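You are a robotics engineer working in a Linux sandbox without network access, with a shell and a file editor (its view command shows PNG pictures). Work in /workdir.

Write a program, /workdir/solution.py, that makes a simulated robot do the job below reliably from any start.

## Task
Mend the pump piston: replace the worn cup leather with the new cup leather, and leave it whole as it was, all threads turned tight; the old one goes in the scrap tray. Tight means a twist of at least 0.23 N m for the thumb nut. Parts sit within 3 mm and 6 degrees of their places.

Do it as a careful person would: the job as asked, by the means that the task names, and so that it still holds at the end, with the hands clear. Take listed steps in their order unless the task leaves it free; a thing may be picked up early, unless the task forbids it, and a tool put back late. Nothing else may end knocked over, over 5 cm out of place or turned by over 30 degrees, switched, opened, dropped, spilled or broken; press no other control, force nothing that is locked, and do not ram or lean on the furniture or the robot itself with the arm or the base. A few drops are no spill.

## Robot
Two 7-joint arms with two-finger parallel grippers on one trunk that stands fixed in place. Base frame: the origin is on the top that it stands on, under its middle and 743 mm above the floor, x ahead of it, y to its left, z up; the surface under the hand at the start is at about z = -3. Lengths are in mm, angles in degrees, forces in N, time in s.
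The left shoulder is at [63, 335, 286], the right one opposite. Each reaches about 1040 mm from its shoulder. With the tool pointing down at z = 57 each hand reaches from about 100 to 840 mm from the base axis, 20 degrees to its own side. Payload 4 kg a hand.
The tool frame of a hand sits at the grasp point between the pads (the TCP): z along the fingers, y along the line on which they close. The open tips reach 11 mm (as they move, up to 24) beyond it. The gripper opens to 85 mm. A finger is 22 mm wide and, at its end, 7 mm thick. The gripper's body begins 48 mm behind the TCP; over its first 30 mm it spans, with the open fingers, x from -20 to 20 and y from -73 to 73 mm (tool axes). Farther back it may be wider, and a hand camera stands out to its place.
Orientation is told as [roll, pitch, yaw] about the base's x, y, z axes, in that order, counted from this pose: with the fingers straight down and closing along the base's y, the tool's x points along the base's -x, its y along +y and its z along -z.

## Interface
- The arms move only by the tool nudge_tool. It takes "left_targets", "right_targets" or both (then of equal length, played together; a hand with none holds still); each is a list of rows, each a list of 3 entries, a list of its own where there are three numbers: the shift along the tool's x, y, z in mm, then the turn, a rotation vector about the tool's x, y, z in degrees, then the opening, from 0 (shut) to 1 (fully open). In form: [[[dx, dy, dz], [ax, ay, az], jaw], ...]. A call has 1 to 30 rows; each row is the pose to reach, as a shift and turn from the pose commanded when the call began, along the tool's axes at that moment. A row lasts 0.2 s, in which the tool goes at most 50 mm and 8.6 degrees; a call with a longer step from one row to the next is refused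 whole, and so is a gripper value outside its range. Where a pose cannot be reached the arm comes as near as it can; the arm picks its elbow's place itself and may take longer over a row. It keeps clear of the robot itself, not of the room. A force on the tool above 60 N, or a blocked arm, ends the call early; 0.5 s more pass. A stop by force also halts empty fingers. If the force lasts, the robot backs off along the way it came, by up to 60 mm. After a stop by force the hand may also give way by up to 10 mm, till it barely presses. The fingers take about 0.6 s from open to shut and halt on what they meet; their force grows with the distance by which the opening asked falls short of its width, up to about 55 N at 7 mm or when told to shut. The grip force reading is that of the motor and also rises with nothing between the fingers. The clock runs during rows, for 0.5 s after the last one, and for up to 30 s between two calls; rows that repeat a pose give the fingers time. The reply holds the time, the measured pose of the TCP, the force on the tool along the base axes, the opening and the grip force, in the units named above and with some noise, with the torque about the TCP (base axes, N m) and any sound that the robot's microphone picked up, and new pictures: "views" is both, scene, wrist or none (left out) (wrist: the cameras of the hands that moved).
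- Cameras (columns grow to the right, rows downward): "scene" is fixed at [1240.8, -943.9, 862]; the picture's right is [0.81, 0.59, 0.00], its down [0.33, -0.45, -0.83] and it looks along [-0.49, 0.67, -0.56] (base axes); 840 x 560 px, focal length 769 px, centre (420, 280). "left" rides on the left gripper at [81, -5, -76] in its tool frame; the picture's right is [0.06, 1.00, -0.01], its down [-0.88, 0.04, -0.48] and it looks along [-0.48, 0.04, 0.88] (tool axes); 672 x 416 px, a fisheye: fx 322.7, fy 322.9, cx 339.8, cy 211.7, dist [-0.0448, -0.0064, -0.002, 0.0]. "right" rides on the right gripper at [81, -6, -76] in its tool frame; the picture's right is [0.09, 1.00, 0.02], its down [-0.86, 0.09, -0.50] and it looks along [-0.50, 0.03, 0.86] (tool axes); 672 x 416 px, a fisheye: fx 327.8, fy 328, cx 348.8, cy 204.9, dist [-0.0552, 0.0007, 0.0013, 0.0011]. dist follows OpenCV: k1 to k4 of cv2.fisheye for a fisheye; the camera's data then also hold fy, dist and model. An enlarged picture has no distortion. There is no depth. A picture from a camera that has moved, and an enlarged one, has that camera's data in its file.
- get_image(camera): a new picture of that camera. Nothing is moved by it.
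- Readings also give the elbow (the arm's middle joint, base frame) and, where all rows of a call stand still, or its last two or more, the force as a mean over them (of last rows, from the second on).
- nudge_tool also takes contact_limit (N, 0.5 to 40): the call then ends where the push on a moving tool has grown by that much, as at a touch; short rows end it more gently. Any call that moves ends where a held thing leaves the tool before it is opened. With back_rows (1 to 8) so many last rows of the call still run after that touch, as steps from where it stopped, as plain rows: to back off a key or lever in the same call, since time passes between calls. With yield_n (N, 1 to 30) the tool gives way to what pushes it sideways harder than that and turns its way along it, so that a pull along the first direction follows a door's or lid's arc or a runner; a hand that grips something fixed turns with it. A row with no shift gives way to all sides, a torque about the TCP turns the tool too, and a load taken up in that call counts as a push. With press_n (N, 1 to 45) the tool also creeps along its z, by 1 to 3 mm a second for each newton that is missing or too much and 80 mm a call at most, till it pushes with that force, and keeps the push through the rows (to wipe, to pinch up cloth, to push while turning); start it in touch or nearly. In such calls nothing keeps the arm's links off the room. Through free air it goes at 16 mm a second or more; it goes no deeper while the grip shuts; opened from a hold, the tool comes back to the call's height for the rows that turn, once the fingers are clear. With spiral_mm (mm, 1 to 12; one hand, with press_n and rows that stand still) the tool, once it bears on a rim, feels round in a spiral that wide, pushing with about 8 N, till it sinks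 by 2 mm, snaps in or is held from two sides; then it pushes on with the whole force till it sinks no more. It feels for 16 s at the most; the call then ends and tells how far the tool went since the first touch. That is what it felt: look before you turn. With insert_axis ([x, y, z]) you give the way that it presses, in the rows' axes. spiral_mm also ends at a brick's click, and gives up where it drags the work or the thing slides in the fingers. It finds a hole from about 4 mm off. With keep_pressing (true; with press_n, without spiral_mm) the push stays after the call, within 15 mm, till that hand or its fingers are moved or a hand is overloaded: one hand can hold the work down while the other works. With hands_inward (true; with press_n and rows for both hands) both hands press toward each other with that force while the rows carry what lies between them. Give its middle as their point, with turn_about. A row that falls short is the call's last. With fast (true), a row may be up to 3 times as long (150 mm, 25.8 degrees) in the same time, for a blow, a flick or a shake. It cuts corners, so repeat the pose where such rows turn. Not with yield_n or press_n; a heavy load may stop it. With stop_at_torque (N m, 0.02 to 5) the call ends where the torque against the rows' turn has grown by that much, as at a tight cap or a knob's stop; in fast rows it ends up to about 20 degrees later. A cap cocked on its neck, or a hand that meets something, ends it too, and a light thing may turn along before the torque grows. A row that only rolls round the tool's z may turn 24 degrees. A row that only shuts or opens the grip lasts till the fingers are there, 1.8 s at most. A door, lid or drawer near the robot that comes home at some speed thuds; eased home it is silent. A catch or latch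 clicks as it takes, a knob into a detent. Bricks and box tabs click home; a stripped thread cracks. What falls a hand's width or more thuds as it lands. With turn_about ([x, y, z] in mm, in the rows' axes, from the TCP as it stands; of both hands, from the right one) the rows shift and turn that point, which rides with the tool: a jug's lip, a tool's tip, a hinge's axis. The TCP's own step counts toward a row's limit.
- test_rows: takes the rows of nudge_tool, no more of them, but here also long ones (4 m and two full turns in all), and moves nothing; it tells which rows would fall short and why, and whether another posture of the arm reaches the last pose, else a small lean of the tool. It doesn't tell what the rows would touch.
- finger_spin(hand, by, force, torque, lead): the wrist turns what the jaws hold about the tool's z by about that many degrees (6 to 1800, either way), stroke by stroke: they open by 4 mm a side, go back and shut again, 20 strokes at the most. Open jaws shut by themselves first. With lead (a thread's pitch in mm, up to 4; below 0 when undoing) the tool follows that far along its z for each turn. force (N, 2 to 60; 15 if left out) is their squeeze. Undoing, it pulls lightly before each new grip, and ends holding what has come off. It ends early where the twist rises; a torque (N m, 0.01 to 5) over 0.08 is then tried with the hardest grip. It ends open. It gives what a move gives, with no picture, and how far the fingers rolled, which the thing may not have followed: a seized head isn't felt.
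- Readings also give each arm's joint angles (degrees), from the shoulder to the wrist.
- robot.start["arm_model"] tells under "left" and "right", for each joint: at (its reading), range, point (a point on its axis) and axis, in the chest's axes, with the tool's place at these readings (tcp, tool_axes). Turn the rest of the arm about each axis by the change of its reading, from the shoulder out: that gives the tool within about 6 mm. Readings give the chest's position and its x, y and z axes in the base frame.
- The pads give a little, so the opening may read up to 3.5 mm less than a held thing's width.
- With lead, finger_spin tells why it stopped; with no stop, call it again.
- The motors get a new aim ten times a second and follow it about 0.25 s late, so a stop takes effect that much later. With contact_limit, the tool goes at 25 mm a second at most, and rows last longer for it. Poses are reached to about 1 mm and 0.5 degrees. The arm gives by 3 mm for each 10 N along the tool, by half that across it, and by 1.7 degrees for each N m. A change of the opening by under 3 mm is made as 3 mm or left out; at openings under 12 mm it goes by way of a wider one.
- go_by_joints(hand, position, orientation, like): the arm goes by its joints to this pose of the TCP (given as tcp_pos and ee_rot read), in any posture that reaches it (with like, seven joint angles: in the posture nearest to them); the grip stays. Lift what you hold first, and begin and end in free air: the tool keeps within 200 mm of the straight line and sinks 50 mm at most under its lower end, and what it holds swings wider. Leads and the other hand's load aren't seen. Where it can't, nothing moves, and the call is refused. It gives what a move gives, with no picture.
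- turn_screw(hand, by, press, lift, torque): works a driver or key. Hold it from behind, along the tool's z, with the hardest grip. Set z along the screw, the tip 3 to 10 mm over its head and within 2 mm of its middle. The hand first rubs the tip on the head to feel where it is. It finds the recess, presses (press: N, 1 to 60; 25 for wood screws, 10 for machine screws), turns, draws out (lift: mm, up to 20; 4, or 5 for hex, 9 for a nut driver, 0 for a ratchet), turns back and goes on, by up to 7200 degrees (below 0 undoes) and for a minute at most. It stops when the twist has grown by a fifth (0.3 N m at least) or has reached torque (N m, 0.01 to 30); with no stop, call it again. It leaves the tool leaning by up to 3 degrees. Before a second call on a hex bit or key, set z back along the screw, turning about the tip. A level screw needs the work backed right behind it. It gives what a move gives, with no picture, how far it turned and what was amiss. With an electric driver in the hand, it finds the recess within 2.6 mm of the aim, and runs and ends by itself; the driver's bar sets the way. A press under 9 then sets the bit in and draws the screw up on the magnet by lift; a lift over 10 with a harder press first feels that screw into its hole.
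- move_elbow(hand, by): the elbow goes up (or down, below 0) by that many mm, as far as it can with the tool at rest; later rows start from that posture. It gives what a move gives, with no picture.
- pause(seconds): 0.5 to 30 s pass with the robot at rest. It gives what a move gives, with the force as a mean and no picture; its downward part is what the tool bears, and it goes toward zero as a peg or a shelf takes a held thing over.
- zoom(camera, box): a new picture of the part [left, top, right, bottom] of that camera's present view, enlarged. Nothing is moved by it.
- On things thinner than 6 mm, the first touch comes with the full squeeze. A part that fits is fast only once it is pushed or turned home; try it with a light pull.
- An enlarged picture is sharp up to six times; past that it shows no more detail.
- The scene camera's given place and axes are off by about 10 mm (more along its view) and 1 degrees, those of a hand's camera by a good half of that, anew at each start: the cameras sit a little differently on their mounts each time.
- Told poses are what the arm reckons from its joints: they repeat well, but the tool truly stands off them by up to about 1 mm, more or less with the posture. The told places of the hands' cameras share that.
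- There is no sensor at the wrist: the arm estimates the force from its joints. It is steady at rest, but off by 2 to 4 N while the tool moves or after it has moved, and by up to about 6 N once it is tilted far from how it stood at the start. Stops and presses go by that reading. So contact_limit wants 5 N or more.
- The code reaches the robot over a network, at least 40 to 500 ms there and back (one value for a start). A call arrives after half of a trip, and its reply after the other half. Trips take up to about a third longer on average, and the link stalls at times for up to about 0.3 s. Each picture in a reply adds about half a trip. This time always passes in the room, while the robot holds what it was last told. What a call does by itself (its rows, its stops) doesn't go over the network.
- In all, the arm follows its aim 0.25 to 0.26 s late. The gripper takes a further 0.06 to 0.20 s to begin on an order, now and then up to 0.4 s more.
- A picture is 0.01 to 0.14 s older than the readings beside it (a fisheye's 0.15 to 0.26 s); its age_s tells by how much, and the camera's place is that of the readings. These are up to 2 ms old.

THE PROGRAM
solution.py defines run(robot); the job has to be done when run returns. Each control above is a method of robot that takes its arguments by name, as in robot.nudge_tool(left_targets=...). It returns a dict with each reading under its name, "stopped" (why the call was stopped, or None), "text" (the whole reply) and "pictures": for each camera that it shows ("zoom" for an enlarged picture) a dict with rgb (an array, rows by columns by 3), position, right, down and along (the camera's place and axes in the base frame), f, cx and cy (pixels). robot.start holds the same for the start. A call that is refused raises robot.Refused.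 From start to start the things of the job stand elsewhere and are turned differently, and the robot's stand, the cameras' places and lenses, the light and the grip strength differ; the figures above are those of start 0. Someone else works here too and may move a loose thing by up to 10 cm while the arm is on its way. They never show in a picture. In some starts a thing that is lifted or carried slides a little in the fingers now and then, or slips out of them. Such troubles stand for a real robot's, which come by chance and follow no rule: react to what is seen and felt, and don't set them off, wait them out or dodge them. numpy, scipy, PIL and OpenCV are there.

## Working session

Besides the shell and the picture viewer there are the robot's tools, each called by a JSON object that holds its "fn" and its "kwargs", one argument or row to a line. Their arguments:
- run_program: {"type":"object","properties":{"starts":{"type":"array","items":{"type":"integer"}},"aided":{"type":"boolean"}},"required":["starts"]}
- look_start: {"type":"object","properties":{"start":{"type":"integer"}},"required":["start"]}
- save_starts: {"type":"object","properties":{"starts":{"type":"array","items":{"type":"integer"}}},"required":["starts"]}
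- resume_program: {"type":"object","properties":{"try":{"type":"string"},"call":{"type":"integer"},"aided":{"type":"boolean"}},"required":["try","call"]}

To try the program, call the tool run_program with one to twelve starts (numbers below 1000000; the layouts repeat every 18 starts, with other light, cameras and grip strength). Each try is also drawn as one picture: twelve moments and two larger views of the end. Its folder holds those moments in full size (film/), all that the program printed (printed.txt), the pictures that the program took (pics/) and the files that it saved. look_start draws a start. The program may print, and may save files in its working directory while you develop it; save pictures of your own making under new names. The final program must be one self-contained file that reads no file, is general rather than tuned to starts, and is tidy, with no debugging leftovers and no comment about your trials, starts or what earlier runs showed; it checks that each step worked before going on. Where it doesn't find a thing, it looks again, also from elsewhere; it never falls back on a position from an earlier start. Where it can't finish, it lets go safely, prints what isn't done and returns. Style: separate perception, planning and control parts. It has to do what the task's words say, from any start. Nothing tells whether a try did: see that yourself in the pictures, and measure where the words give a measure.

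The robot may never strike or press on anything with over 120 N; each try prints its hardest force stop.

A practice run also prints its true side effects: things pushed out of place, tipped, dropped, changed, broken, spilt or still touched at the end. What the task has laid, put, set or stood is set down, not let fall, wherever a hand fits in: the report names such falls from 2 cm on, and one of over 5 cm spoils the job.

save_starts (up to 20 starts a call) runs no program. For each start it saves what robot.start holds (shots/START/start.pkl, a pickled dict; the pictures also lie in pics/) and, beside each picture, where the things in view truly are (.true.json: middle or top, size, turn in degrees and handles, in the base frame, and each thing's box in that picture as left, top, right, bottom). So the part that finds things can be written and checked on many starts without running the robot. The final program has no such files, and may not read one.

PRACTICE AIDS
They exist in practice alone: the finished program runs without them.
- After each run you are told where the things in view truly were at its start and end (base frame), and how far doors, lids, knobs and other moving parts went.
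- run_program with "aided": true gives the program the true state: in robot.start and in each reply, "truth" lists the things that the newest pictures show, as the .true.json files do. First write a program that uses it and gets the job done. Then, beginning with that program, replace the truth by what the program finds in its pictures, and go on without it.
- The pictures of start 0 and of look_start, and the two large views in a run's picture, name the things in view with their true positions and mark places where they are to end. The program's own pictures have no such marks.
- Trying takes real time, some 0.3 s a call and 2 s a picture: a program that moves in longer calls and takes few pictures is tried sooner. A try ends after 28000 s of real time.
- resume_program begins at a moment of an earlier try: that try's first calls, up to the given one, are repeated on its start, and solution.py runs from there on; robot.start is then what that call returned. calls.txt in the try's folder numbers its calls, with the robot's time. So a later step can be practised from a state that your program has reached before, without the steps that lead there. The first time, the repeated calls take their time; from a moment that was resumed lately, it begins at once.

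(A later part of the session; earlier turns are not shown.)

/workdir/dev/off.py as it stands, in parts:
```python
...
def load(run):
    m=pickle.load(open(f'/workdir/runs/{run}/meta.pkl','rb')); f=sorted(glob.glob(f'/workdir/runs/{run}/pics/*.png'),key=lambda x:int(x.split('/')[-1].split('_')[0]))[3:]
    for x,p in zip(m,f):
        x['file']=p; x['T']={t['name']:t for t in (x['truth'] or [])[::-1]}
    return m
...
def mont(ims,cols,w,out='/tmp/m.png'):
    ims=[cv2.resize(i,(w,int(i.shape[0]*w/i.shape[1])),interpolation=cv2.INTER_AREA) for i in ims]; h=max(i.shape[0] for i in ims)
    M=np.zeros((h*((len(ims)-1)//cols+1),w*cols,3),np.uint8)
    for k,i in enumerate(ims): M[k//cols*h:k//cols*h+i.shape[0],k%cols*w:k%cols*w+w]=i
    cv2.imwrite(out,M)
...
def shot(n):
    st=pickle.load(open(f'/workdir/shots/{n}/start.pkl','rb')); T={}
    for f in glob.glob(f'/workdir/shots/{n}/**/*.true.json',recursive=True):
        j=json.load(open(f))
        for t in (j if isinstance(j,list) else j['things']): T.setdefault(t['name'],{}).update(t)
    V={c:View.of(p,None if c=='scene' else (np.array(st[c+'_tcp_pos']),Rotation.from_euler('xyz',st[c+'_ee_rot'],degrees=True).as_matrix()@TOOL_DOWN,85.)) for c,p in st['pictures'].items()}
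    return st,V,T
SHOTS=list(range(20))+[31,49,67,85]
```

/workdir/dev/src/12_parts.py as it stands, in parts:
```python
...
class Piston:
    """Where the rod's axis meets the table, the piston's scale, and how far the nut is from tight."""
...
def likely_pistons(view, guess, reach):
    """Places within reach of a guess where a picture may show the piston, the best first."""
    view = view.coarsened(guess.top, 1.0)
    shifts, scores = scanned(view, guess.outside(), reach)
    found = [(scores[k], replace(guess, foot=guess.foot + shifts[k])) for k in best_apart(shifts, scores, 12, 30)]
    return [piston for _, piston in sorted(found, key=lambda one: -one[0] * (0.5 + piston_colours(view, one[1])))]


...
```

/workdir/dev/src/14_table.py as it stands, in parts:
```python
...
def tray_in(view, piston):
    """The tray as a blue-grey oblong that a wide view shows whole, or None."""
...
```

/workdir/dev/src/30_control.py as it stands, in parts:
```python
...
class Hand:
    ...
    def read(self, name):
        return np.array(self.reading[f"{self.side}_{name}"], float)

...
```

```bash
cd /workdir && cat dev/e9.py; cat dev/e7.py
```

```text
def job(robot):
    H=[Hand(robot,s) for s in ('right','left')]; cloud=robot_cloud([h.arm for h in H])
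    def travel(h,goal):
        way=route(h.arm,h.arm.unwound(h.pose,h.joints),h.arm.unwound(goal),hand_boxes(h.opening),cloud)
        if way is None: print('#no way'); return False
        h.go(*way,step=45,settle=1); return True
    for h in H:
        s=h.arm.unwound(h.pose,h.joints); h.go(s,Pose(at_height(s.p,HIGH),s.heading),h.arm.rest,step=45)
        if np.abs(h.joints-h.arm.posture(h.arm.rest)).max()>15: h.swing_to(h.arm.rest)
    robot.tag='scene'; v=View.of(robot.get_image(camera='scene')['pictures']['scene'])
    guess=likely_pistons(v,Piston(np.array([400,0,-4.])),550)[0]
    h=min((h for h in H if h.arm.reaches(Pose(guess.foot+UP*40,h.arm.azimuth(guess.foot)))),key=lambda h:abs(apart(guess.foot,h.arm.shoulder)-430))
    print('#guess',guess.foot,robot.T['thumb nut']['centre'],h.side)
    sight=[]
    for t in (-135,-45,45,135):
        P=lookout(h.arm,guess.foot,t,HIGH); print('#gap',gap(P,hand_boxes(85),cloud))
        if gap(P,hand_boxes(85),cloud)<20 or not travel(h,P): continue
        robot.tag='survey'; h.look(); v=h.look(guess.top-UP*30,110); p=piston_in(v,guess,60); print('#seen',p and p.foot)
        if p: sight.append((v,p))
    err,pis=calibrated(sight); print('#cal',err,pis); az=h.arm.azimuth(pis.foot); h.raise_elbow()
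    for t,tilt in ((110,0),(80,40),(0,0),(-100,0)):
        P=Pose(pis.top,az+t*h.arm.sense,tilt); P=P.shifted(-P.axes[:,2]*25)
        if not h.arm.reaches(P) or gap(P,hand_boxes(85),cloud)<20 or not travel(h,P.raised(40)): print('#skip',t); continue
        h.go(P,step=15,settle=2); robot.tag='near'; v=h.look(pis.top-UP*20,50); p=piston_in(v,pis,20); print('#seen',p and p.foot); h.go(P.raised(40))
        if p: sight.append((v,p))
    err,pis=calibrated(sight); print('#cal',err,pis,robot.T['thumb nut']['foot_top_z'],robot.T['new cup leather']['foot_top_z'])
    travel(h,lookout(h.arm,pis.foot,0,300)); robot.tag='glance'; h.look()
def run(robot):
    try: job(Spy(robot))
    except Trouble as e: print('#TROUBLE',e)
    print('.'*1500)
def proj(c,p):
    d=np.array(p,float)-c['position']; q=np.array([d@c['right'],d@c['down'],d@c['along']])
    if c.get('model')=='fisheye':
        r=np.hypot(q[0],q[1]); th=np.arctan2(r,q[2]); k=c['dist']
        td=th*(1+k[0]*th**2+k[1]*th**4+k[2]*th**6+k[3]*th**8)
        return c['cx']+c['f']*td*q[0]/r, c['cy']+c['fy']*td*q[1]/r
    return c['cx']+c['f']*q[0]/q[2], c['cy']+c['f']*q[1]/q[2]
def run(robot):
    try: job(Spy(robot))
    except Trouble as e: print('#TROUBLE',e)
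    print('.'*1500)
def job(robot):
    T=robot.T; st=robot.start
    H={s:Hand(robot,s) for s in ('left','right')}
    for s,h in H.items():
        h.m=ArmModel(st,s); c=st['pictures'][s]; h.mount={k:h.axes.T@(c[k]-(h.p if k=='position' else 0)) for k in ('position','right','down','along')}
    def go(h,*goals,step=30,settle=0,ts=7.5,**kw):
        path=[h.m.unwound(h.pose,h.joints)]+[h.m.unwound(g) for g in goals]
        r=h.follow(subdivided(path,step,ts)+[goals[-1]]*settle,**kw)
        if r and 'contact_limit' not in kw: print('#STOP',robot.tag,r)
        return r
    def zoom(h,p,rad,tag):
        robot.tag=tag
        c=dict(st['pictures'][h.side]); c.update({k:h.axes@v+(h.p if k=='position' else 0) for k,v in h.mount.items()})
        u,v=proj(c,p); k=c['f']*rad/np.linalg.norm(np.array(p)-c['position'])
        robot.zoom(camera=h.side,box=[max(0,u-k),max(0,v-k),min(672,u+k),min(416,v+k)])
    def raw(cam,tag): robot.tag=tag; robot.get_image(camera=cam)
    def show(n): print('#',robot.tag,n,T[n]['centre'],T[n]['yaw'],T[n]['tilt'])
    nut=dict(T['thumb nut']); ax=lambda z:at_height(nut['centre'],z); top=ax(nut['foot_top_z'][1])
    z0=T['new cup leather']['foot_top_z'][0]; S=T['new cup leather']['size'][0]/55
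    a,b=H['right'],H['left']
    if not a.m.reaches(Pose(ax(60),0)): a,b=b,a
    def inner(h,p):
        r=apart(p,h.m.shoulder); return at_height(h.m.shoulder+level(h.m.azimuth(p))*min(r,590),335)
    def byj(h,P,bend):
        h.call('go_by_joints',position=P.p.tolist(),orientation=Rotation.from_matrix(P.axes@TOOL_DOWN).as_euler('xyz',degrees=True).tolist(),like=h.m.posture(P,bend).tolist()); print('   like',h.m.posture(P,bend))
    def elbow(h):
        if abs(h.joints[2])>20: h.call('move_elbow',by=300)
    def rest(h):
        az=-15 if h.side=='right' else 0
        P=Pose(at_height(h.m.shoulder+450*level(az),370),az,0)
        if h.p[2]<280: go(h,Pose(at_height(h.p,200),h.pose.heading),Pose(inner(h,h.p),h.pose.heading),P,step=45)
        else: go(h,Pose(at_height(h.p,370),h.pose.heading),P,step=45)
    def enter(h,P):
        go(h,Pose(inner(h,P.p),P.heading),P,step=45,settle=1)
    def calib(h):
        az=h.m.azimuth(top); far=apart(top,h.m.shoulder)>580
        for i,(rel,tilt,q) in enumerate([(100,0,(0,0,90)),(100,0,(0,0,40)),(20 if far else 80,35,(0,0,45)),(40 if far else 60,25,(40,0,160)),(0,0,(45,40,50)),(-90,0,(45,-40,50)),(-90,0,(0,0,40))]):
            P=Pose(top,az+rel*h.m.sense,tilt); P=P.shifted(-P.axes@np.array(q,float))
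            if not h.m.reaches(P): print('#skip',i); continue
            if i==0: enter(h,P)
            else: go(h,P,settle=1)
            zoom(h,top-UP*20,50,'calib%d'%i)
            if i in (0,2,3,6): raw(h.side,'calib%d'%i)
    for h in (a,b):
        rest(h); byj(h,Pose(h.p,h.pose.heading),1)
    raw('scene','survey'); calib(a); elbow(a)
    az=a.m.azimuth(top)
    # spots
    def clear(p):
        d=[apart(p,s)-30 for s in spots.values()]+[apart(p,top)-75,apart(p,T['new cup leather']['centre'])-45,apart(p,T['scrap tray']['top'])-85,apart(p,T['firebrick']['centre'])-60,apart(p,(0,0))-100,apart(p,(60,-330))-120]
        if 'pump piston leaflet' in T:
            L=T['pump piston leaflet']; d.append((np.array(L['centre'])-p)@level(L['yaw']+90)-L['size'][1]/2-30)
        else: d.append(p[0]-150)
        return min(d)
    spots={}
    for n in ('valve cage','thumb nut','valve weight','valve rubber','brass follower'):
        C=[ax(z0)+r*level(t) for r in range(110,260,10) for t in range(0,360,10)]
        hh=H['left'] if n=='brass follower' else a
        C=[p for p in C if clear(p)>40 and all(k.m.reaches(Pose(at_height(p,z),0)) for k in (a,hh) for z in (20,170))]
        if n=='valve cage': C=[p for p in C if p[0]>top[0]+60]
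        spots[n]=C[0]
    Z=lambda z:z0+z*S
    # name: grip width, foot on rod, tip height over foot, height, extra opening
    PT={'thumb nut':(31,95.2,3,14.3,16),'valve cage':(21,36.3,50,59,16),'valve weight':(25,61.3,2.5,12,16),'valve rubber':(35,53.5,1.5,8,16),'brass follower':(27,30.5,14,23,11)}
    rod=Z(109.5)
    def held(h,n,tag,off):
        zoom(h,h.p+h.axes[:,2]*off,40 if n!='valve cage' else 50,tag+' '+n); show(n)
        if h.read('grip_force')<3 or h.width<10: 
            robot.pause(seconds=3); raw('scene','lost'); raw(h.side,'lost'); show(n); raise Trouble('lost '+n)
    def park(h,n,hd):
        w,f,t,ht,ex=PT[n]; dz=t*S+tip_reach(w*S); s=spots[n]
        go(h,Pose(ax(rod+8+dz),hd),step=8,settle=1); held(h,n,'off',15)
        go(h,Pose(at_height(s,rod+8+dz),hd),Pose(s+UP*(dz+8),hd))
        go(h,Pose(s+UP*(dz-8),hd),step=1.5,contact_limit=6)
        if h.width<10: held(h,n,'down',15)
        h.set_opening(w*S+ex); go(h,h.pose.raised(45),settle=1); zoom(h,s+UP*ht/2,50,'parked '+n); show(n)
        go(h,Pose(at_height(s,rod+50),hd)); elbow(h)
    def grab(h,n,foot,hd):
        w,f,t,ht,ex=PT[n]; dz=t*S+tip_reach(w*S)
        h.opening=w*S+ex
        go(h,Pose(foot+UP*(dz+ht*S+15),hd),step=20)
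        go(h,Pose(foot+UP*dz,hd),step=5,contact_limit=8); h.set_opening(0 if n!='valve rubber' else w*S-4)
    go(a,Pose(ax(rod+50),az)); grab(a,'thumb nut',ax(nut['foot_top_z'][0]),az)
    z=a.pose.p[2]; a.set_opening(31*S+9); pitch=1.45*S
    for i in range(16):
        go(a,Pose(ax(z),az-120),ts=22); a.set_opening(0); z+=pitch*240/360
        go(a,Pose(ax(z),az+120),ts=22,stop_at_torque=1.2,bound=True)
        if z-3*S-tip_reach(31*S)>Z(103):
            z1=a.p[2]; go(a,a.pose.raised(3),bound=True,settle=1); print('# pull',a.p[2]-z1)
            if a.p[2]-z1>1.5: break
            go(a,a.pose.raised(-3),bound=True)
        a.set_opening(31*S+9)
    go(a,a.pose.raised(12),step=5); park(a,'thumb nut',az)
    for n in ('valve cage','valve weight','valve rubber'):
        a.opening=70; go(a,Pose(ax(rod+40),az),settle=1); zoom(a,ax(Z(70)),60,'stack '+n)
        grab(a,n,ax(Z(PT[n][1])),az); park(a,n,az)
        for m in PT: show(m) if m in T else 0
        show('worn cup leather')
        if apart(T['worn cup leather']['centre'],top)>5: raise Trouble('stuck')
    a.opening=70; go(a,Pose(ax(rod+40),az),settle=1); zoom(a,ax(Z(70)),60,'stack brass follower')
    R,L=H['right'],H['left']; azl=L.m.azimuth(top)
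    hd=R.m.azimuth(top)+55 if a is R else 150
    rest(a)
    G=Pose(ax(Z(35)),hd,75); G=G.shifted(-G.axes[:,2]*10); B=G.shifted(-G.axes[:,2]*50)
    R.set_opening(80); ST=Pose(at_height(B.p-level(hd)*60,300 if a is R else 200),hd,75 if a is R else 55); byj(R,ST,-1); go(R,B.raised(120),B.raised(20)); go(R,G,step=5,contact_limit=10); R.set_opening(55*S-4)
    hl=hd-180 if abs(wrap(hd-180-azl))<90 else hd
    enter(L,Pose(ax(rod+60),hl)); grab(L,'brass follower',ax(Z(30.5)),hl)
    go(L,L.pose.raised(40),step=4)
    R.set_opening(80); go(R,B.raised(20),B.raised(120),ST,step=20); byj(R,Pose(at_height(R.m.shoulder+450*level(-15),370),-15),1)
    park(L,'brass follower',hl); rest(L)
    # worn leather
    tray=np.array(T['scrap tray']['top']); hd=az+70 if a is R else 160
    def lean(foot,hd):
        P=Pose(foot+UP*9*S,hd,40); return P.shifted(-P.axes[:,2]*(tip_reach(55*S)-5)+P.axes[:,0]*5)
    G=lean(ax(Z(26.8)),hd); R.opening=80
    go(R,G.raised(115),settle=1); zoom(R,ax(Z(60)),50,'stack worn cup leather'); go(R,G.raised(25),step=20); go(R,G,step=5,contact_limit=8); R.set_opening(55*S-5)
    go(R,G.raised(83*S+10),step=8,settle=1); held(R,'worn cup leather','off',12)
    P=lean(tray,R.m.azimuth(tray)+(0 if apart(tray,R.m.shoulder)>700 else 70))
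    go(R,Pose(at_height(P.p,R.p[2]),P.heading,40),settle=1); raw('right','tray'); P=lean(np.array(T['scrap tray']['top']),P.heading); go(R,P.raised(40),P.raised(25)); go(R,P.raised(-5),step=3,contact_limit=6)
    R.set_opening(55*S+6); go(R,R.pose.raised(80),step=15,settle=1); raw('right','in tray'); show('worn cup leather')
    go(R,R.pose.raised(80))
    if a is L: rest(R); enter(L,Pose(ax(200),az))
    n='new cup leather'; a.opening=80
    for k in range(3):
        c=at_height(T[n]['centre'],z0)
        hd=min(range(50,150,10),key=lambda x:abs(x-95)/10-min(80,min(apart(c-level(x)*d,top) for d in range(0,150,10)))) if a is R else az-70
        G=lean(c,hd); go(a,G.raised(160),G.raised(60),settle=1); zoom(a,c+UP*8,50,'table '+n); raw(a.side,'table '+n); show(n)
        if apart(c,T[n]['centre'])<2: break
    go(a,G.raised(25)); go(a,G,step=5,contact_limit=8); a.set_opening(55*S-5)
    def thread(n,G,f,w):
        up=rod-f+5
        go(a,replace(a.pose,p=at_height(a.p,G.p[2]+up+5)),G.raised(up+5),G.raised(up),settle=1); held(a,n,'over',15)
        r=go(a,G.raised(-6),step=4,contact_limit=10,bound=True); print('# miss',n,a.p[2]-G.p[2])
        if a.p[2]-G.p[2]>20:
            a.follow([a.pose]*2,press_n=8,spiral_mm=4,insert_axis=(a.axes.T@-UP).tolist()); go(a,replace(G,p=at_height(a.p,G.p[2]-6)),step=4,contact_limit=10); print('# miss2',n,a.p[2]-G.p[2])
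        zoom(a,a.p,50,'seated '+n); show(n)
        a.set_opening(w); go(a,a.pose.raised(max(30,rod+40-a.p[2])),step=15,settle=1); zoom(a,ax(Z(70)),60,'built '+n); show(n)
    thread(n,lean(ax(Z(26.8)),az+70*a.m.sense),Z(26.8),75)
    for n in ('brass follower','valve rubber','valve weight','valve cage','thumb nut'):
        w,f,t,ht,ex=PT[n]; dz=t*S+tip_reach(w*S); a.opening=70
        for k in range(3):
            c=at_height(T[n]['centre'],z0); go(a,Pose(at_height(c,rod+50),az),Pose(c+UP*(ht*S+35),az),settle=1); zoom(a,c+UP*ht/2,50,'table '+n); raw(a.side,'table '+n); show(n)
            if apart(c,T[n]['centre'])<2: break
            go(a,Pose(at_height(c,rod+50),az))
        grab(a,n,c,az)
        if n!='thumb nut': thread(n,Pose(ax(Z(f)+dz),az),Z(f),w*S+ex)
    go(a,Pose(at_height(c,rod+dz+10),az),Pose(ax(rod+dz+10),az),Pose(ax(rod+dz+4),az),settle=1); held(a,n,'over',15)
    go(a,Pose(ax(rod+dz-12),az),step=2,contact_limit=6); zoom(a,a.p,50,'seated '+n); show(n)
    z=a.p[2]-1; print('# nut sits',a.p[2]-dz-rod)
    for i in range(6):
        z-=pitch*(240 if i else 120)/360; go(a,Pose(ax(z),az-120),ts=22,stop_at_torque=0.5,bound=True); a.set_opening(31*S+9); go(a,Pose(ax(z),az+120),ts=22)
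        if i<2 or i==5: zoom(a,ax(Z(95)),40,'spin'); show(n)
        a.set_opening(0)
    for i in range(7):
        r=a.call('finger_spin',by=1800,force=30,lead=pitch,torque=0.35); raw(a.side,'spin'); show(n)
        if r['stopped']: break
    a.set_opening(70); go(a,a.pose.raised(40),step=10,settle=1); zoom(a,ax(Z(70)),60,'built '+n); show(n)
```

View /workdir/start0/pics/000_scene.png

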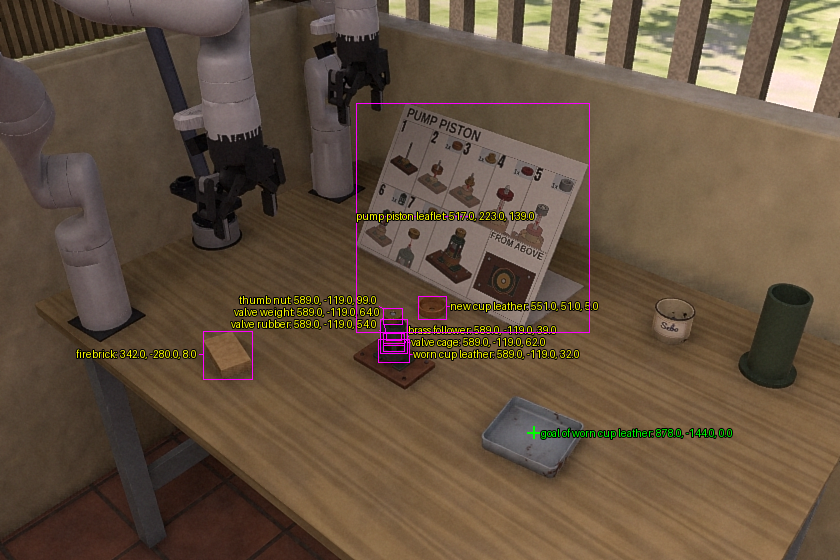

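```bash
cd /workdir && cat dev/off.py; ls runs runs/016_start8 runs/016_start8/film; grep -n '^#' runs/016_start8/printed.txt | cut -c1-110 | awk 'NR%3==0' | head -40; cat dev/t8.py | head -40
```

```text
import glob,pickle,sys,time
exec(''.join(open(f).read() for f in sorted(glob.glob('/workdir/dev/src/*.py'))))
np.set_printoptions(precision=2,suppress=True,linewidth=200)
def load(run):
    m=pickle.load(open(f'/workdir/runs/{run}/meta.pkl','rb')); f=sorted(glob.glob(f'/workdir/runs/{run}/pics/*.png'),key=lambda x:int(x.split('/')[-1].split('_')[0]))[3:]
    for x,p in zip(m,f):
        x['file']=p; x['T']={t['name']:t for t in (x['truth'] or [])[::-1]}
    return m
def view(x):
    pic=dict(x['pic'],rgb=cv2.imread(x['file'])[...,::-1].copy()); s=x['cam']; r=x['read']
    hand=None if s=='scene' else (np.array(r[s+'_tcp_pos']),Rotation.from_euler('xyz',r[s+'_ee_rot'],degrees=True).as_matrix()@TOOL_DOWN,r[s+'_width'])
    return View.of(pic,hand)
def draw(v,*solids,k=1,im=None):
    if im is None: im=cv2.resize(v.picture['rgb'][...,::-1].copy(),None,fx=k,fy=k,interpolation=cv2.INTER_CUBIC)
    for s in solids:
        p,n,_=shown_outline(v,s,1.5)
        for q in v.project(p): cv2.circle(im,tuple(np.int32(((q+.5)*k-.5)*16)),12,(255,255,0),-1,cv2.LINE_AA,4)
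    return im
def mont(ims,cols,w,out='/tmp/m.png'):
    ims=[cv2.resize(i,(w,int(i.shape[0]*w/i.shape[1])),interpolation=cv2.INTER_AREA) for i in ims]; h=max(i.shape[0] for i in ims)
    M=np.zeros((h*((len(ims)-1)//cols+1),w*cols,3),np.uint8)
    for k,i in enumerate(ims): M[k//cols*h:k//cols*h+i.shape[0],k%cols*w:k%cols*w+w]=i
    cv2.imwrite(out,M)
import json
def shot(n):
    st=pickle.load(open(f'/workdir/shots/{n}/start.pkl','rb')); T={}
    for f in glob.glob(f'/workdir/shots/{n}/**/*.true.json',recursive=True):
        j=json.load(open(f))
        for t in (j if isinstance(j,list) else j['things']): T.setdefault(t['name'],{}).update(t)
    V={c:View.of(p,None if c=='scene' else (np.array(st[c+'_tcp_pos']),Rotation.from_euler('xyz',st[c+'_ee_rot'],degrees=True).as_matrix()@TOOL_DOWN,85.)) for c,p in st['pictures'].items()}
    return st,V,T
SHOTS=list(range(20))+[31,49,67,85]
runs:
002_start0
003_start0
005_start0
006_start0
007_start0
008_start0
009_start0
010_start0
011_start0
012_start1
012_start3
013_start1
014_start1
015_start10
015_start13
015_start2
015_start3
015_start5
015_start7
016_start4
016_start8
016_start9
017_start0
017_start1
017_start10
017_start11
017_start12
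017_start13
017_start14
017_start15
017_start2
017_start3
017_start6
017_start7
018_start13
018_start15
019_start12
019_start2
019_start3
019_start6
019_start7

runs/016_start8:
calls.txt
film
film.png
meta.pkl
pics
printed.txt
solution.py

runs/016_start8/film:
00_0s.png
01_25s.png
02_55s.png
03_81s.png
04_106s.png
05_133s.png
06_182s.png
07_228s.png
08_288s.png
09_359s.png
10_469s.png
11_584s.png
127:# parked thumb nut thumb nut [657.0, 19.0, 0.0] 152.0 0
151:# parked valve cage thumb nut [657.0, 19.0, 0.0] 152.0 0
154:# parked valve cage valve rubber [566.0, -57.0, 52.0] 1.0 0
166:# off valve weight valve weight [566.0, -57.0, 120.0] 1.0 0
178:# parked valve weight valve cage [686.0, -57.0, 22.0] 1.0 0
181:# parked valve weight brass follower [566.0, -57.0, 36.0] 1.0 0
200:# parked valve rubber valve rubber [448.0, -78.0, -4.0] 1.0 0
205:# parked valve rubber valve weight [463.0, 3.0, -1.0] 1.0 0
208:# parked valve rubber worn cup leather [566.0, -57.0, 28.0] 1.0 0
259:# off worn cup leather worn cup leather [565.0, -57.0, 124.0] 2.0 1
282:# over new cup leather new cup leather [565.0, -57.0, 118.0] -45.0 0
290:# built new cup leather new cup leather [566.0, -57.0, 28.0] -48.0 0
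304:# miss brass follower 0.28120950375405585
312:# table valve rubber valve rubber [448.0, -78.0, -4.0] 1.0 0
324:# seated valve rubber valve rubber [567.0, -57.0, 52.0] 1.0 0
339:# over valve weight valve weight [566.0, -57.0, 118.0] 1.0 0
347:# built valve weight valve weight [567.0, -57.0, 62.0] 1.0 0
361:# miss valve cage -0.12466676339080607
369:# table thumb nut thumb nut [657.0, 19.0, 0.0] 152.0 0
381:# nut sits -7.237230070151654
441:# spin thumb nut [566.0, -57.0, 100.0] -78.0 0
exec(open('/workdir/dev/off.py').read())
for run,(e,*p) in pickle.load(open('/workdir/dev/cal2.pkl','rb')).items():
    m=load(run); T={}
    for x in m: 
        for t in x['truth']:
            if t['name']=='scrap tray' and 'top' in t: T=t
    p=Piston(*p); V=[view(x).corrected(e) for x in m if x['tag'] in('survey','glance') and x['kind']!='zoom']
    print(run,T.get('size'),end=' ')
    for v in V:
        t0=time.time(); t=tray_in(v,p); print(t and ((t.p-T['top'])[:2].round().tolist(),np.sort(t.size).round().tolist(),round(wrap(t.heading-T['yaw'],90))),end=' ')
    print(round(time.time()-t0,1))
```

```bash
cd /workdir && sed -n '183,199p;211,258p' runs/016_start8/printed.txt | cut -c1-170 | sed 's/nudge_//' | grep -v '^#' | awk '{$2="";print}' | head -64; tail -8 runs/016_start8/printed.txt | cut -c1-330
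```

```text
214.3  r [565.5, -57.0, 144.7] [0.1, -0.1, -151.7] F [-0.7, 0.8, -1.7] T 0.02 w 70.4 0.0 j [26, 44, -4, 72, 3, 65, -2]
aim  -57. 145.3] goal [566. -57. 145.5]
216.1  r [565.9, -56.7, 94.7] [0.2, -0.1, -151.7] F [-0.4, -0.8, -0.3] T 0.09 w 52.4 0.1 j [26, 47, -4, 75, 4, 58, -3]
aim  -56.9 95. ] goal [566. -57. 95.1]
217.8  r [566.1, -56.7, 71.3] [0.1, 0.0, -151.7] F [-0.3, 0.5, -2.0] T 0.11 w 52.4 0.0 j [26, 49, -4, 76, 4, 55, -3]
aim  -56.9 71.7] goal [566. -57. 71.8]
219.9  r [566.0, -56.9, 71.6] [0.1, 0.0, -151.7] F [-0.16, 0.16, -2.06] T 0.1 w 35.6 16.2 j [26, 49, -4, 76, 4, 55, -3]
222.6  r [566.0, -56.8, 138.2] [0.1, 0.0, -151.7] F [0.5, -0.6, -1.9] T 0.04 w 35.6 15.7 j [26, 44, -4, 72, 3, 64, -2]
aim  -57. 137.9] goal [566. -57. 137.8]
225.6  r [448.2, -77.9, 24.2] [-0.3, 0.1, -151.7] F [1.6, 0.2, -1.2] T 0.17 w 35.6 15.8 j [30, 43, -4, 103, 4, 34, -8]
aim  -77.9 24.3] goal [447.8 -77.8 24.4]
228.3  r [448.3, -77.5, 16.2] [-0.3, 0.1, -151.7] F [1.4, 0.1, -1.0] T 0.12 w 35.6 16.3 j [30, 44, -4, 103, 4, 33, -8] stopped in row 9 (right hand): the forc
aim  -77.8 16.2] goal [447.8 -77.8 8.4]
229.6  r [448.3, -77.5, 16.1] [-0.3, 0.1, -151.7] F [1.55, 0.09, -1.13] T 0.11 w 52.7 0.1 j [30, 44, -4, 103, 4, 33, -8]
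231.0  r [447.5, -77.9, 61.0] [-0.3, 0.1, -151.7] F [-0.2, 0.3, -2.6] T 0.11 w 52.7 0.2 j [30, 39, -5, 102, 4, 39, -8]
aim  -77.8 61.2] goal [448. -77.8 61.2]
239.1  r [495.0, -447.0, 370.6] [-0.3, 0.1, 165.1] F [0.5, 0.1, -1.1] T 0.07 w 70.0 0.0 j [-9, 19, 10, 72, -4, 89, 3]
aim  494.8 -446.7 370.1] goal [ 494.8 -446.6 370. ]
240.4  r [495.1, -446.8, 370.5] [0.0, 0.0, 165.2] F [0.95, 0.53, -1.23] T 0.1 w 79.9 0.0 j [-9, 19, 10, 72, -3, 89, 3]
go_by_  202 r [553.0, -174.1, 300.3] [0.2, 75.0, -96.6] F [-1.1, 1.1, -0.7] T -0.61 w 79.9 0.0 j [-18, 39, 0, 98, 108, -86, -42]
like  39.3 0. 98.2 107.8 -85.9 -41.8]
252.7  r [557.8, -114.7, 62.9] [0.5, 75.2, -96.3] F [-0.3, 1.3, 0.4] T -0.38 w 79.9 0.0 j [-13, 68, -4, 97, 99, -73, -16]
aim  558.9 -114.6 63.6] goal [ 559.3 -114.6 63.8]
255.9  r [564.1, -66.6, 30.8] [0.4, 75.1, -96.4] F [-1.2, 1.6, -0.2] T -0.51 w 79.9 0.1 j [-8, 72, -5, 95, 94, -70, -14]
aim  -66.6 30.8] goal [564.9 -66.6 30.9]
257.5  r [563.8, -66.7, 30.6] [0.3, 75.0, -96.0] F [-0.88, 1.02, -0.93] T -0.6 w 55.6 8.7 j [-8, 72, -5, 95, 94, -71, -14]
261.8  l [565.9, -57.0, 165.4] [0.1, 0.0, 83.3] F [0.9, 2.2, 0.2] T 0.07 w 85.1 0.1 j [30, 54, -20, 50, 16, 78, 51]
aim  -57. 165.5] goal [566. -57. 165.5]
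263.4  l [565.4, -57.2, 99.9] [0.1, -0.1, 83.4] F [0.2, 2.6, 0.7] T -0.11 w 38.9 0.0 j [30, 57, -19, 56, 17, 70, 50]
aim  -57. 100.4] goal [566. -57. 100.6]
265.8  l [566.0, -59.5, 65.4] [-0.1, 0.6, 83.2] F [-0.6, -0.3, 5.7] T -0.16 w 38.9 0.0 j [29, 59, -19, 58, 18, 65, 50]
aim  -59.5 65.4] goal [566. -57. 61.7]
267.3  l [565.9, -59.4, 65.4] [-0.1, 0.6, 83.2] F [-0.57, 0.46, 5.42] T -0.12 w 27.2 42.5 j [29, 59, -19, 58, 18, 65, 50]
270.3  l [565.7, -58.0, 100.7] [0.1, 0.0, 83.2] F [2.5, -0.4, -1.0] T -0.21 w 26.8 42.6 j [30, 57, -19, 56, 17, 70, 50]
aim  -58. 100.7] goal [566. -59.5 105.4]
271.7  r [563.8, -66.5, 30.4] [0.3, 75.0, -96.0] F [-0.97, 1.72, -1.05] T -0.6 w 79.9 0.0 j [-8, 72, -5, 95, 94, -71, -14]
275.8  r [552.6, -174.6, 300.7] [0.3, 74.9, -96.0] F [-0.6, 3.2, -0.5] T -0.45 w 79.9 0.1 j [-18, 39, -2, 98, 109, -85, -42]
aim  552.4 -174.3 300.2] goal [ 552.4 -174.2 300. ]
go_by_  251 r [494.5, -446.5, 370.1] [0.2, 0.0, 165.1] F [1.2, -0.5, -1.6] T 0.13 w 79.9 0.1 j [-16, 19, -2, 72, 1, 89, 0]
like  18.8 0. 72.1 0. 89.1 -0. ]
290.4  l [566.3, -55.6, 152.2] [0.2, -0.1, 83.2] F [-0.6, 1.7, -4.0] T -0.19 w 26.8 42.6 j [30, 54, -20, 52, 16, 76, 51]
aim  -56.6 151.7] goal [566. -57. 151.6]
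293.4  l [489.0, -148.9, 39.4] [0.0, 0.0, 83.2] F [-1.4, 2.1, -2.1] T -0.17 w 26.8 43.1 j [41, 62, -18, 57, 18, 64, 39]
aim  488.9 -148.9 38.4] goal [ 488.9 -148.9 38.1]
295.4  l [488.7, -148.3, 34.2] [0.1, -0.1, 83.2] F [-0.1, 1.2, -1.8] T -0.05 w 26.8 42.4 j [41, 62, -18, 57, 18, 63, 39] stopped in row 6 (left hand): the for
aim  488.8 -148.8 34.2] goal [ 488.9 -148.9 22.1]
296.8  l [489.4, -149.0, 34.8] [0.1, -0.1, 83.2] F [0.28, 2.58, -0.02] T -0.05 w 39.2 0.1 j [41, 62, -18, 57, 18, 63, 39]
298.2  l [489.1, -148.8, 80.0] [0.1, 0.0, 83.2] F [1.6, 2.8, 0.8] T -0.14 w 39.2 0.0 j [41, 59, -18, 55, 17, 68, 40]
aim  488.9 -148.8 79.4] goal [ 488.8 -148.8 79.2]
300.0  l [489.0, -148.4, 155.8] [-0.1, 0.0, 83.7] F [0.2, 1.9, -0.1] T -0.09 w 39.2 0.0 j [41, 54, -19, 50, 16, 77, 40]
aim  488.9 -148.8 155.6] goal [ 488.9 -148.9 155.5]
304.4  l [508.6, 330.8, 370.9] [0.4, -0.1, -179.7] F [0.3, 1.7, -0.7] T -0.18 w 39.2 0.1 j [2, 19, 4, 72, -2, 89, 1]
aim  330.1 370.2] goal [509.9 329.9 370. ]
308.7  r [566.7, -62.3, 157.9] [0.1, 40.0, -81.5] F [-0.5, 0.2, -2.0] T -0.23 w 79.9 0.1 j [-15, 52, -42, 83, -11, 50, 92]
aim  -62.3 158.2] goal [566.8 -62.4 158.3]
310.8  r [566.7, -62.7, 67.7] [0.1, 40.1, -81.6] F [0.6, 0.5, 0.0] T 0.02 w 79.9 0.2 j [-14, 60, -40, 86, -9, 41, 97]
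aim  -62.4 68.2] goal [566.8 -62.4 68.3]
312.6  r [566.7, -62.5, 43.4] [0.1, 40.0, -81.6] F [-0.3, 0.7, -0.1] T -0.05 w 79.9 0.1 j [-14, 63, -40, 86, -8, 39, 98]
aim  -62.4 43.3] goal [566.8 -62.4 43.3]
314.1  r [566.7, -62.6, 43.8] [0.1, 40.0, -81.6] F [-0.4, 0.47, 0.33] T -0.15 w 53.6 5.4 j [-14, 63, -40, 86, -8, 39, 98]
317.5  r [566.6, -62.4, 139.7] [0.1, 40.0, -81.6] F [-0.9, 1.3, -1.7] T -0.4 w 53.6 5.5 j [-15, 53, -42, 84, -10, 48, 93]
aim  -62.4 139.4] goal [566.8 -62.4 139.3]
  nudge_ 532.4 486 r [565.9, -56.1, 117.8] [0.1, 0.2, -31.7] F [2.02, 1.61, -2.28] T 0.07 w 30.8 42.7 j [0, 65, -70, 72, 59, 81, 83]  
  finger 579.3 555 r [566.5, -56.5, 115.2] [0.1, -0.7, 141.6] F [1.22, 0.72, -0.72] T 0.14 w 46.8 0.0 j [28, 46, 1, 73, -1, 61, -66] the twist at the wrist rose to the torque asked for ['fingers rolled: 580.0', 'strokes: 5']
# spin thumb nut [566.0, -57.0, 98.0] 36.0 0
  nudge_ 581.2 557 r [566.5, -56.5, 115.2] [0.1, -0.7, 141.6] F [1.33, 0.69, -0.53] T 0.16 w 70.7 0.1 j [28, 46, 1, 73, -1, 61, -66]  
  nudge_ 583.0 558 r [566.3, -56.3, 155.6] [0.1, -0.7, 141.6] F [1.1, 0.3, -2.3] T 0.16 w 70.7 0.1 j [28, 44, 1, 70, -1, 67, -66]  
     aim [566.5 -56.5 155.3] goal [566.5 -56.5 155.2]
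# built thumb nut thumb nut [566.0, -57.0, 98.0] 36.0 0
..........................................................................................................................................................................................................................................................................................................................................
```

```bash
cd /workdir && cat > /tmp/a.py <<'E'
exec(open('/workdir/dev/off.py').read())
for n in SHOTS:
    st,V,T=shot(n); g=likely_pistons(V['scene'],Piston(np.array([400,0,-4.])),550)[0]; t=tray_in(V['scene'],g)
    print(n,T['thumb nut']['centre'][:2],'new',T['new cup leather']['centre'][:2],T['new cup leather']['tilt'],'cage',T['valve cage']['yaw'],T['valve weight']['yaw'] if 'valve weight' in T else None,'tray',T['scrap tray']['top'][:2],t and (t.p-T['scrap tray']['top'])[:2].round())
E
python /tmp/a.py
```

```text
0 [589.0, -119.0] new [551.0, 51.0] 0 cage -5.0 -5.0 tray [878.0, -144.0] [  3. -13.]
1 [498.0, -113.0] new [456.0, -209.0] 0 cage -6.0 -6.0 tray [800.0, -106.0] [-4.  3.]
2 [557.0, -72.0] new [596.0, 9.0] 0 cage 6.0 None tray [842.0, -25.0] [ 4. -8.]
3 [348.0, -98.0] new [456.0, 5.0] 0 cage -5.0 -5.0 tray [591.0, -106.0] [11. -5.]
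4 [434.0, -141.0] new [571.0, -133.0] 0 cage 1.0 1.0 tray [745.0, -93.0] [17. -9.]
5 [427.0, -72.0] new [405.0, -192.0] 0 cage 0.0 0.0 tray [719.0, -41.0] [-3. -2.]
6 [440.0, -13.0] new [337.0, 26.0] 0 cage 6.0 6.0 tray [586.0, 77.0] [12. 17.]
7 [594.0, -41.0] new [687.0, -202.0] 0 cage 6.0 6.0 tray [879.0, 28.0] [-12.  19.]
8 [566.0, -57.0] new [652.0, -162.0] 0 cage 1.0 1.0 tray [845.0, -15.0] [-8.  6.]
9 [556.0, -128.0] new [545.0, -238.0] 0 cage 4.0 4.0 tray [777.0, -82.0] [10. 23.]
10 [535.0, -97.0] new [576.0, 2.0] 0 cage 5.0 5.0 tray [831.0, -63.0] [-13. -18.]
11 [464.0, -9.0] new [430.0, -105.0] 0 cage 6.0 6.0 tray [736.0, 32.0] [13.  1.]
12 [583.0, -35.0] new [633.0, -147.0] 0 cage 4.0 4.0 tray [896.0, 30.0] [ -2. -27.]
13 [144.0, -171.0] new [284.0, -148.0] 0 cage 90.0 90.0 tray [122.0, 109.0] [ 7. -8.]
14 [492.0, -93.0] new [551.0, 72.0] 0 cage 2.0 2.0 tray [657.0, -166.0] [-14.  20.]
15 [528.0, -41.0] new [577.0, 54.0] 0 cage 4.0 None tray [703.0, -133.0] [21. 15.]
16 [560.0, -149.0] new [577.0, -303.0] 0 cage 0.0 None tray [858.0, -140.0] [ 10. -12.]
17 [402.0, -124.0] new [383.0, -14.0] 0 cage -4.0 -4.0 tray [707.0, -112.0] [ 3. -0.]
18 [589.0, -119.0] new [551.0, 51.0] 0 cage -5.0 -5.0 tray [878.0, -144.0] [-1. -4.]
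19 [498.0, -113.0] new [456.0, -209.0] 0 cage -6.0 -6.0 tray [800.0, -106.0] [ -2. -13.]
31 [144.0, -171.0] new [284.0, -149.0] 0 cage 90.0 90.0 tray [122.0, 109.0] [  5. -43.]
49 [144.0, -171.0] new [284.0, -149.0] 0 cage 90.0 90.0 tray [122.0, 109.0] [  8. -22.]
67 [144.0, -171.0] new [284.0, -149.0] 0 cage 90.0 90.0 tray [122.0, 109.0] [-13.   5.]
85 [144.0, -171.0] new [284.0, -148.0] 0 cage 90.0 90.0 tray [122.0, 109.0] [-15. -39.]
```

```bash
cd /workdir && cat > /tmp/a.py <<'E'
exec(open('/workdir/dev/off.py').read())
ims=[]
for run,tags in (('016_start8',('table valve cage','parked valve cage','built valve cage','built thumb nut')),('019_start2',('near',))):
    for x in load(run):
        if x['tag'] in tags and x['kind']=='zoom': ims.append(cv2.imread(x['file']))
mont(ims,4,330)
E
python /tmp/a.py
```

```text
(no output)
```

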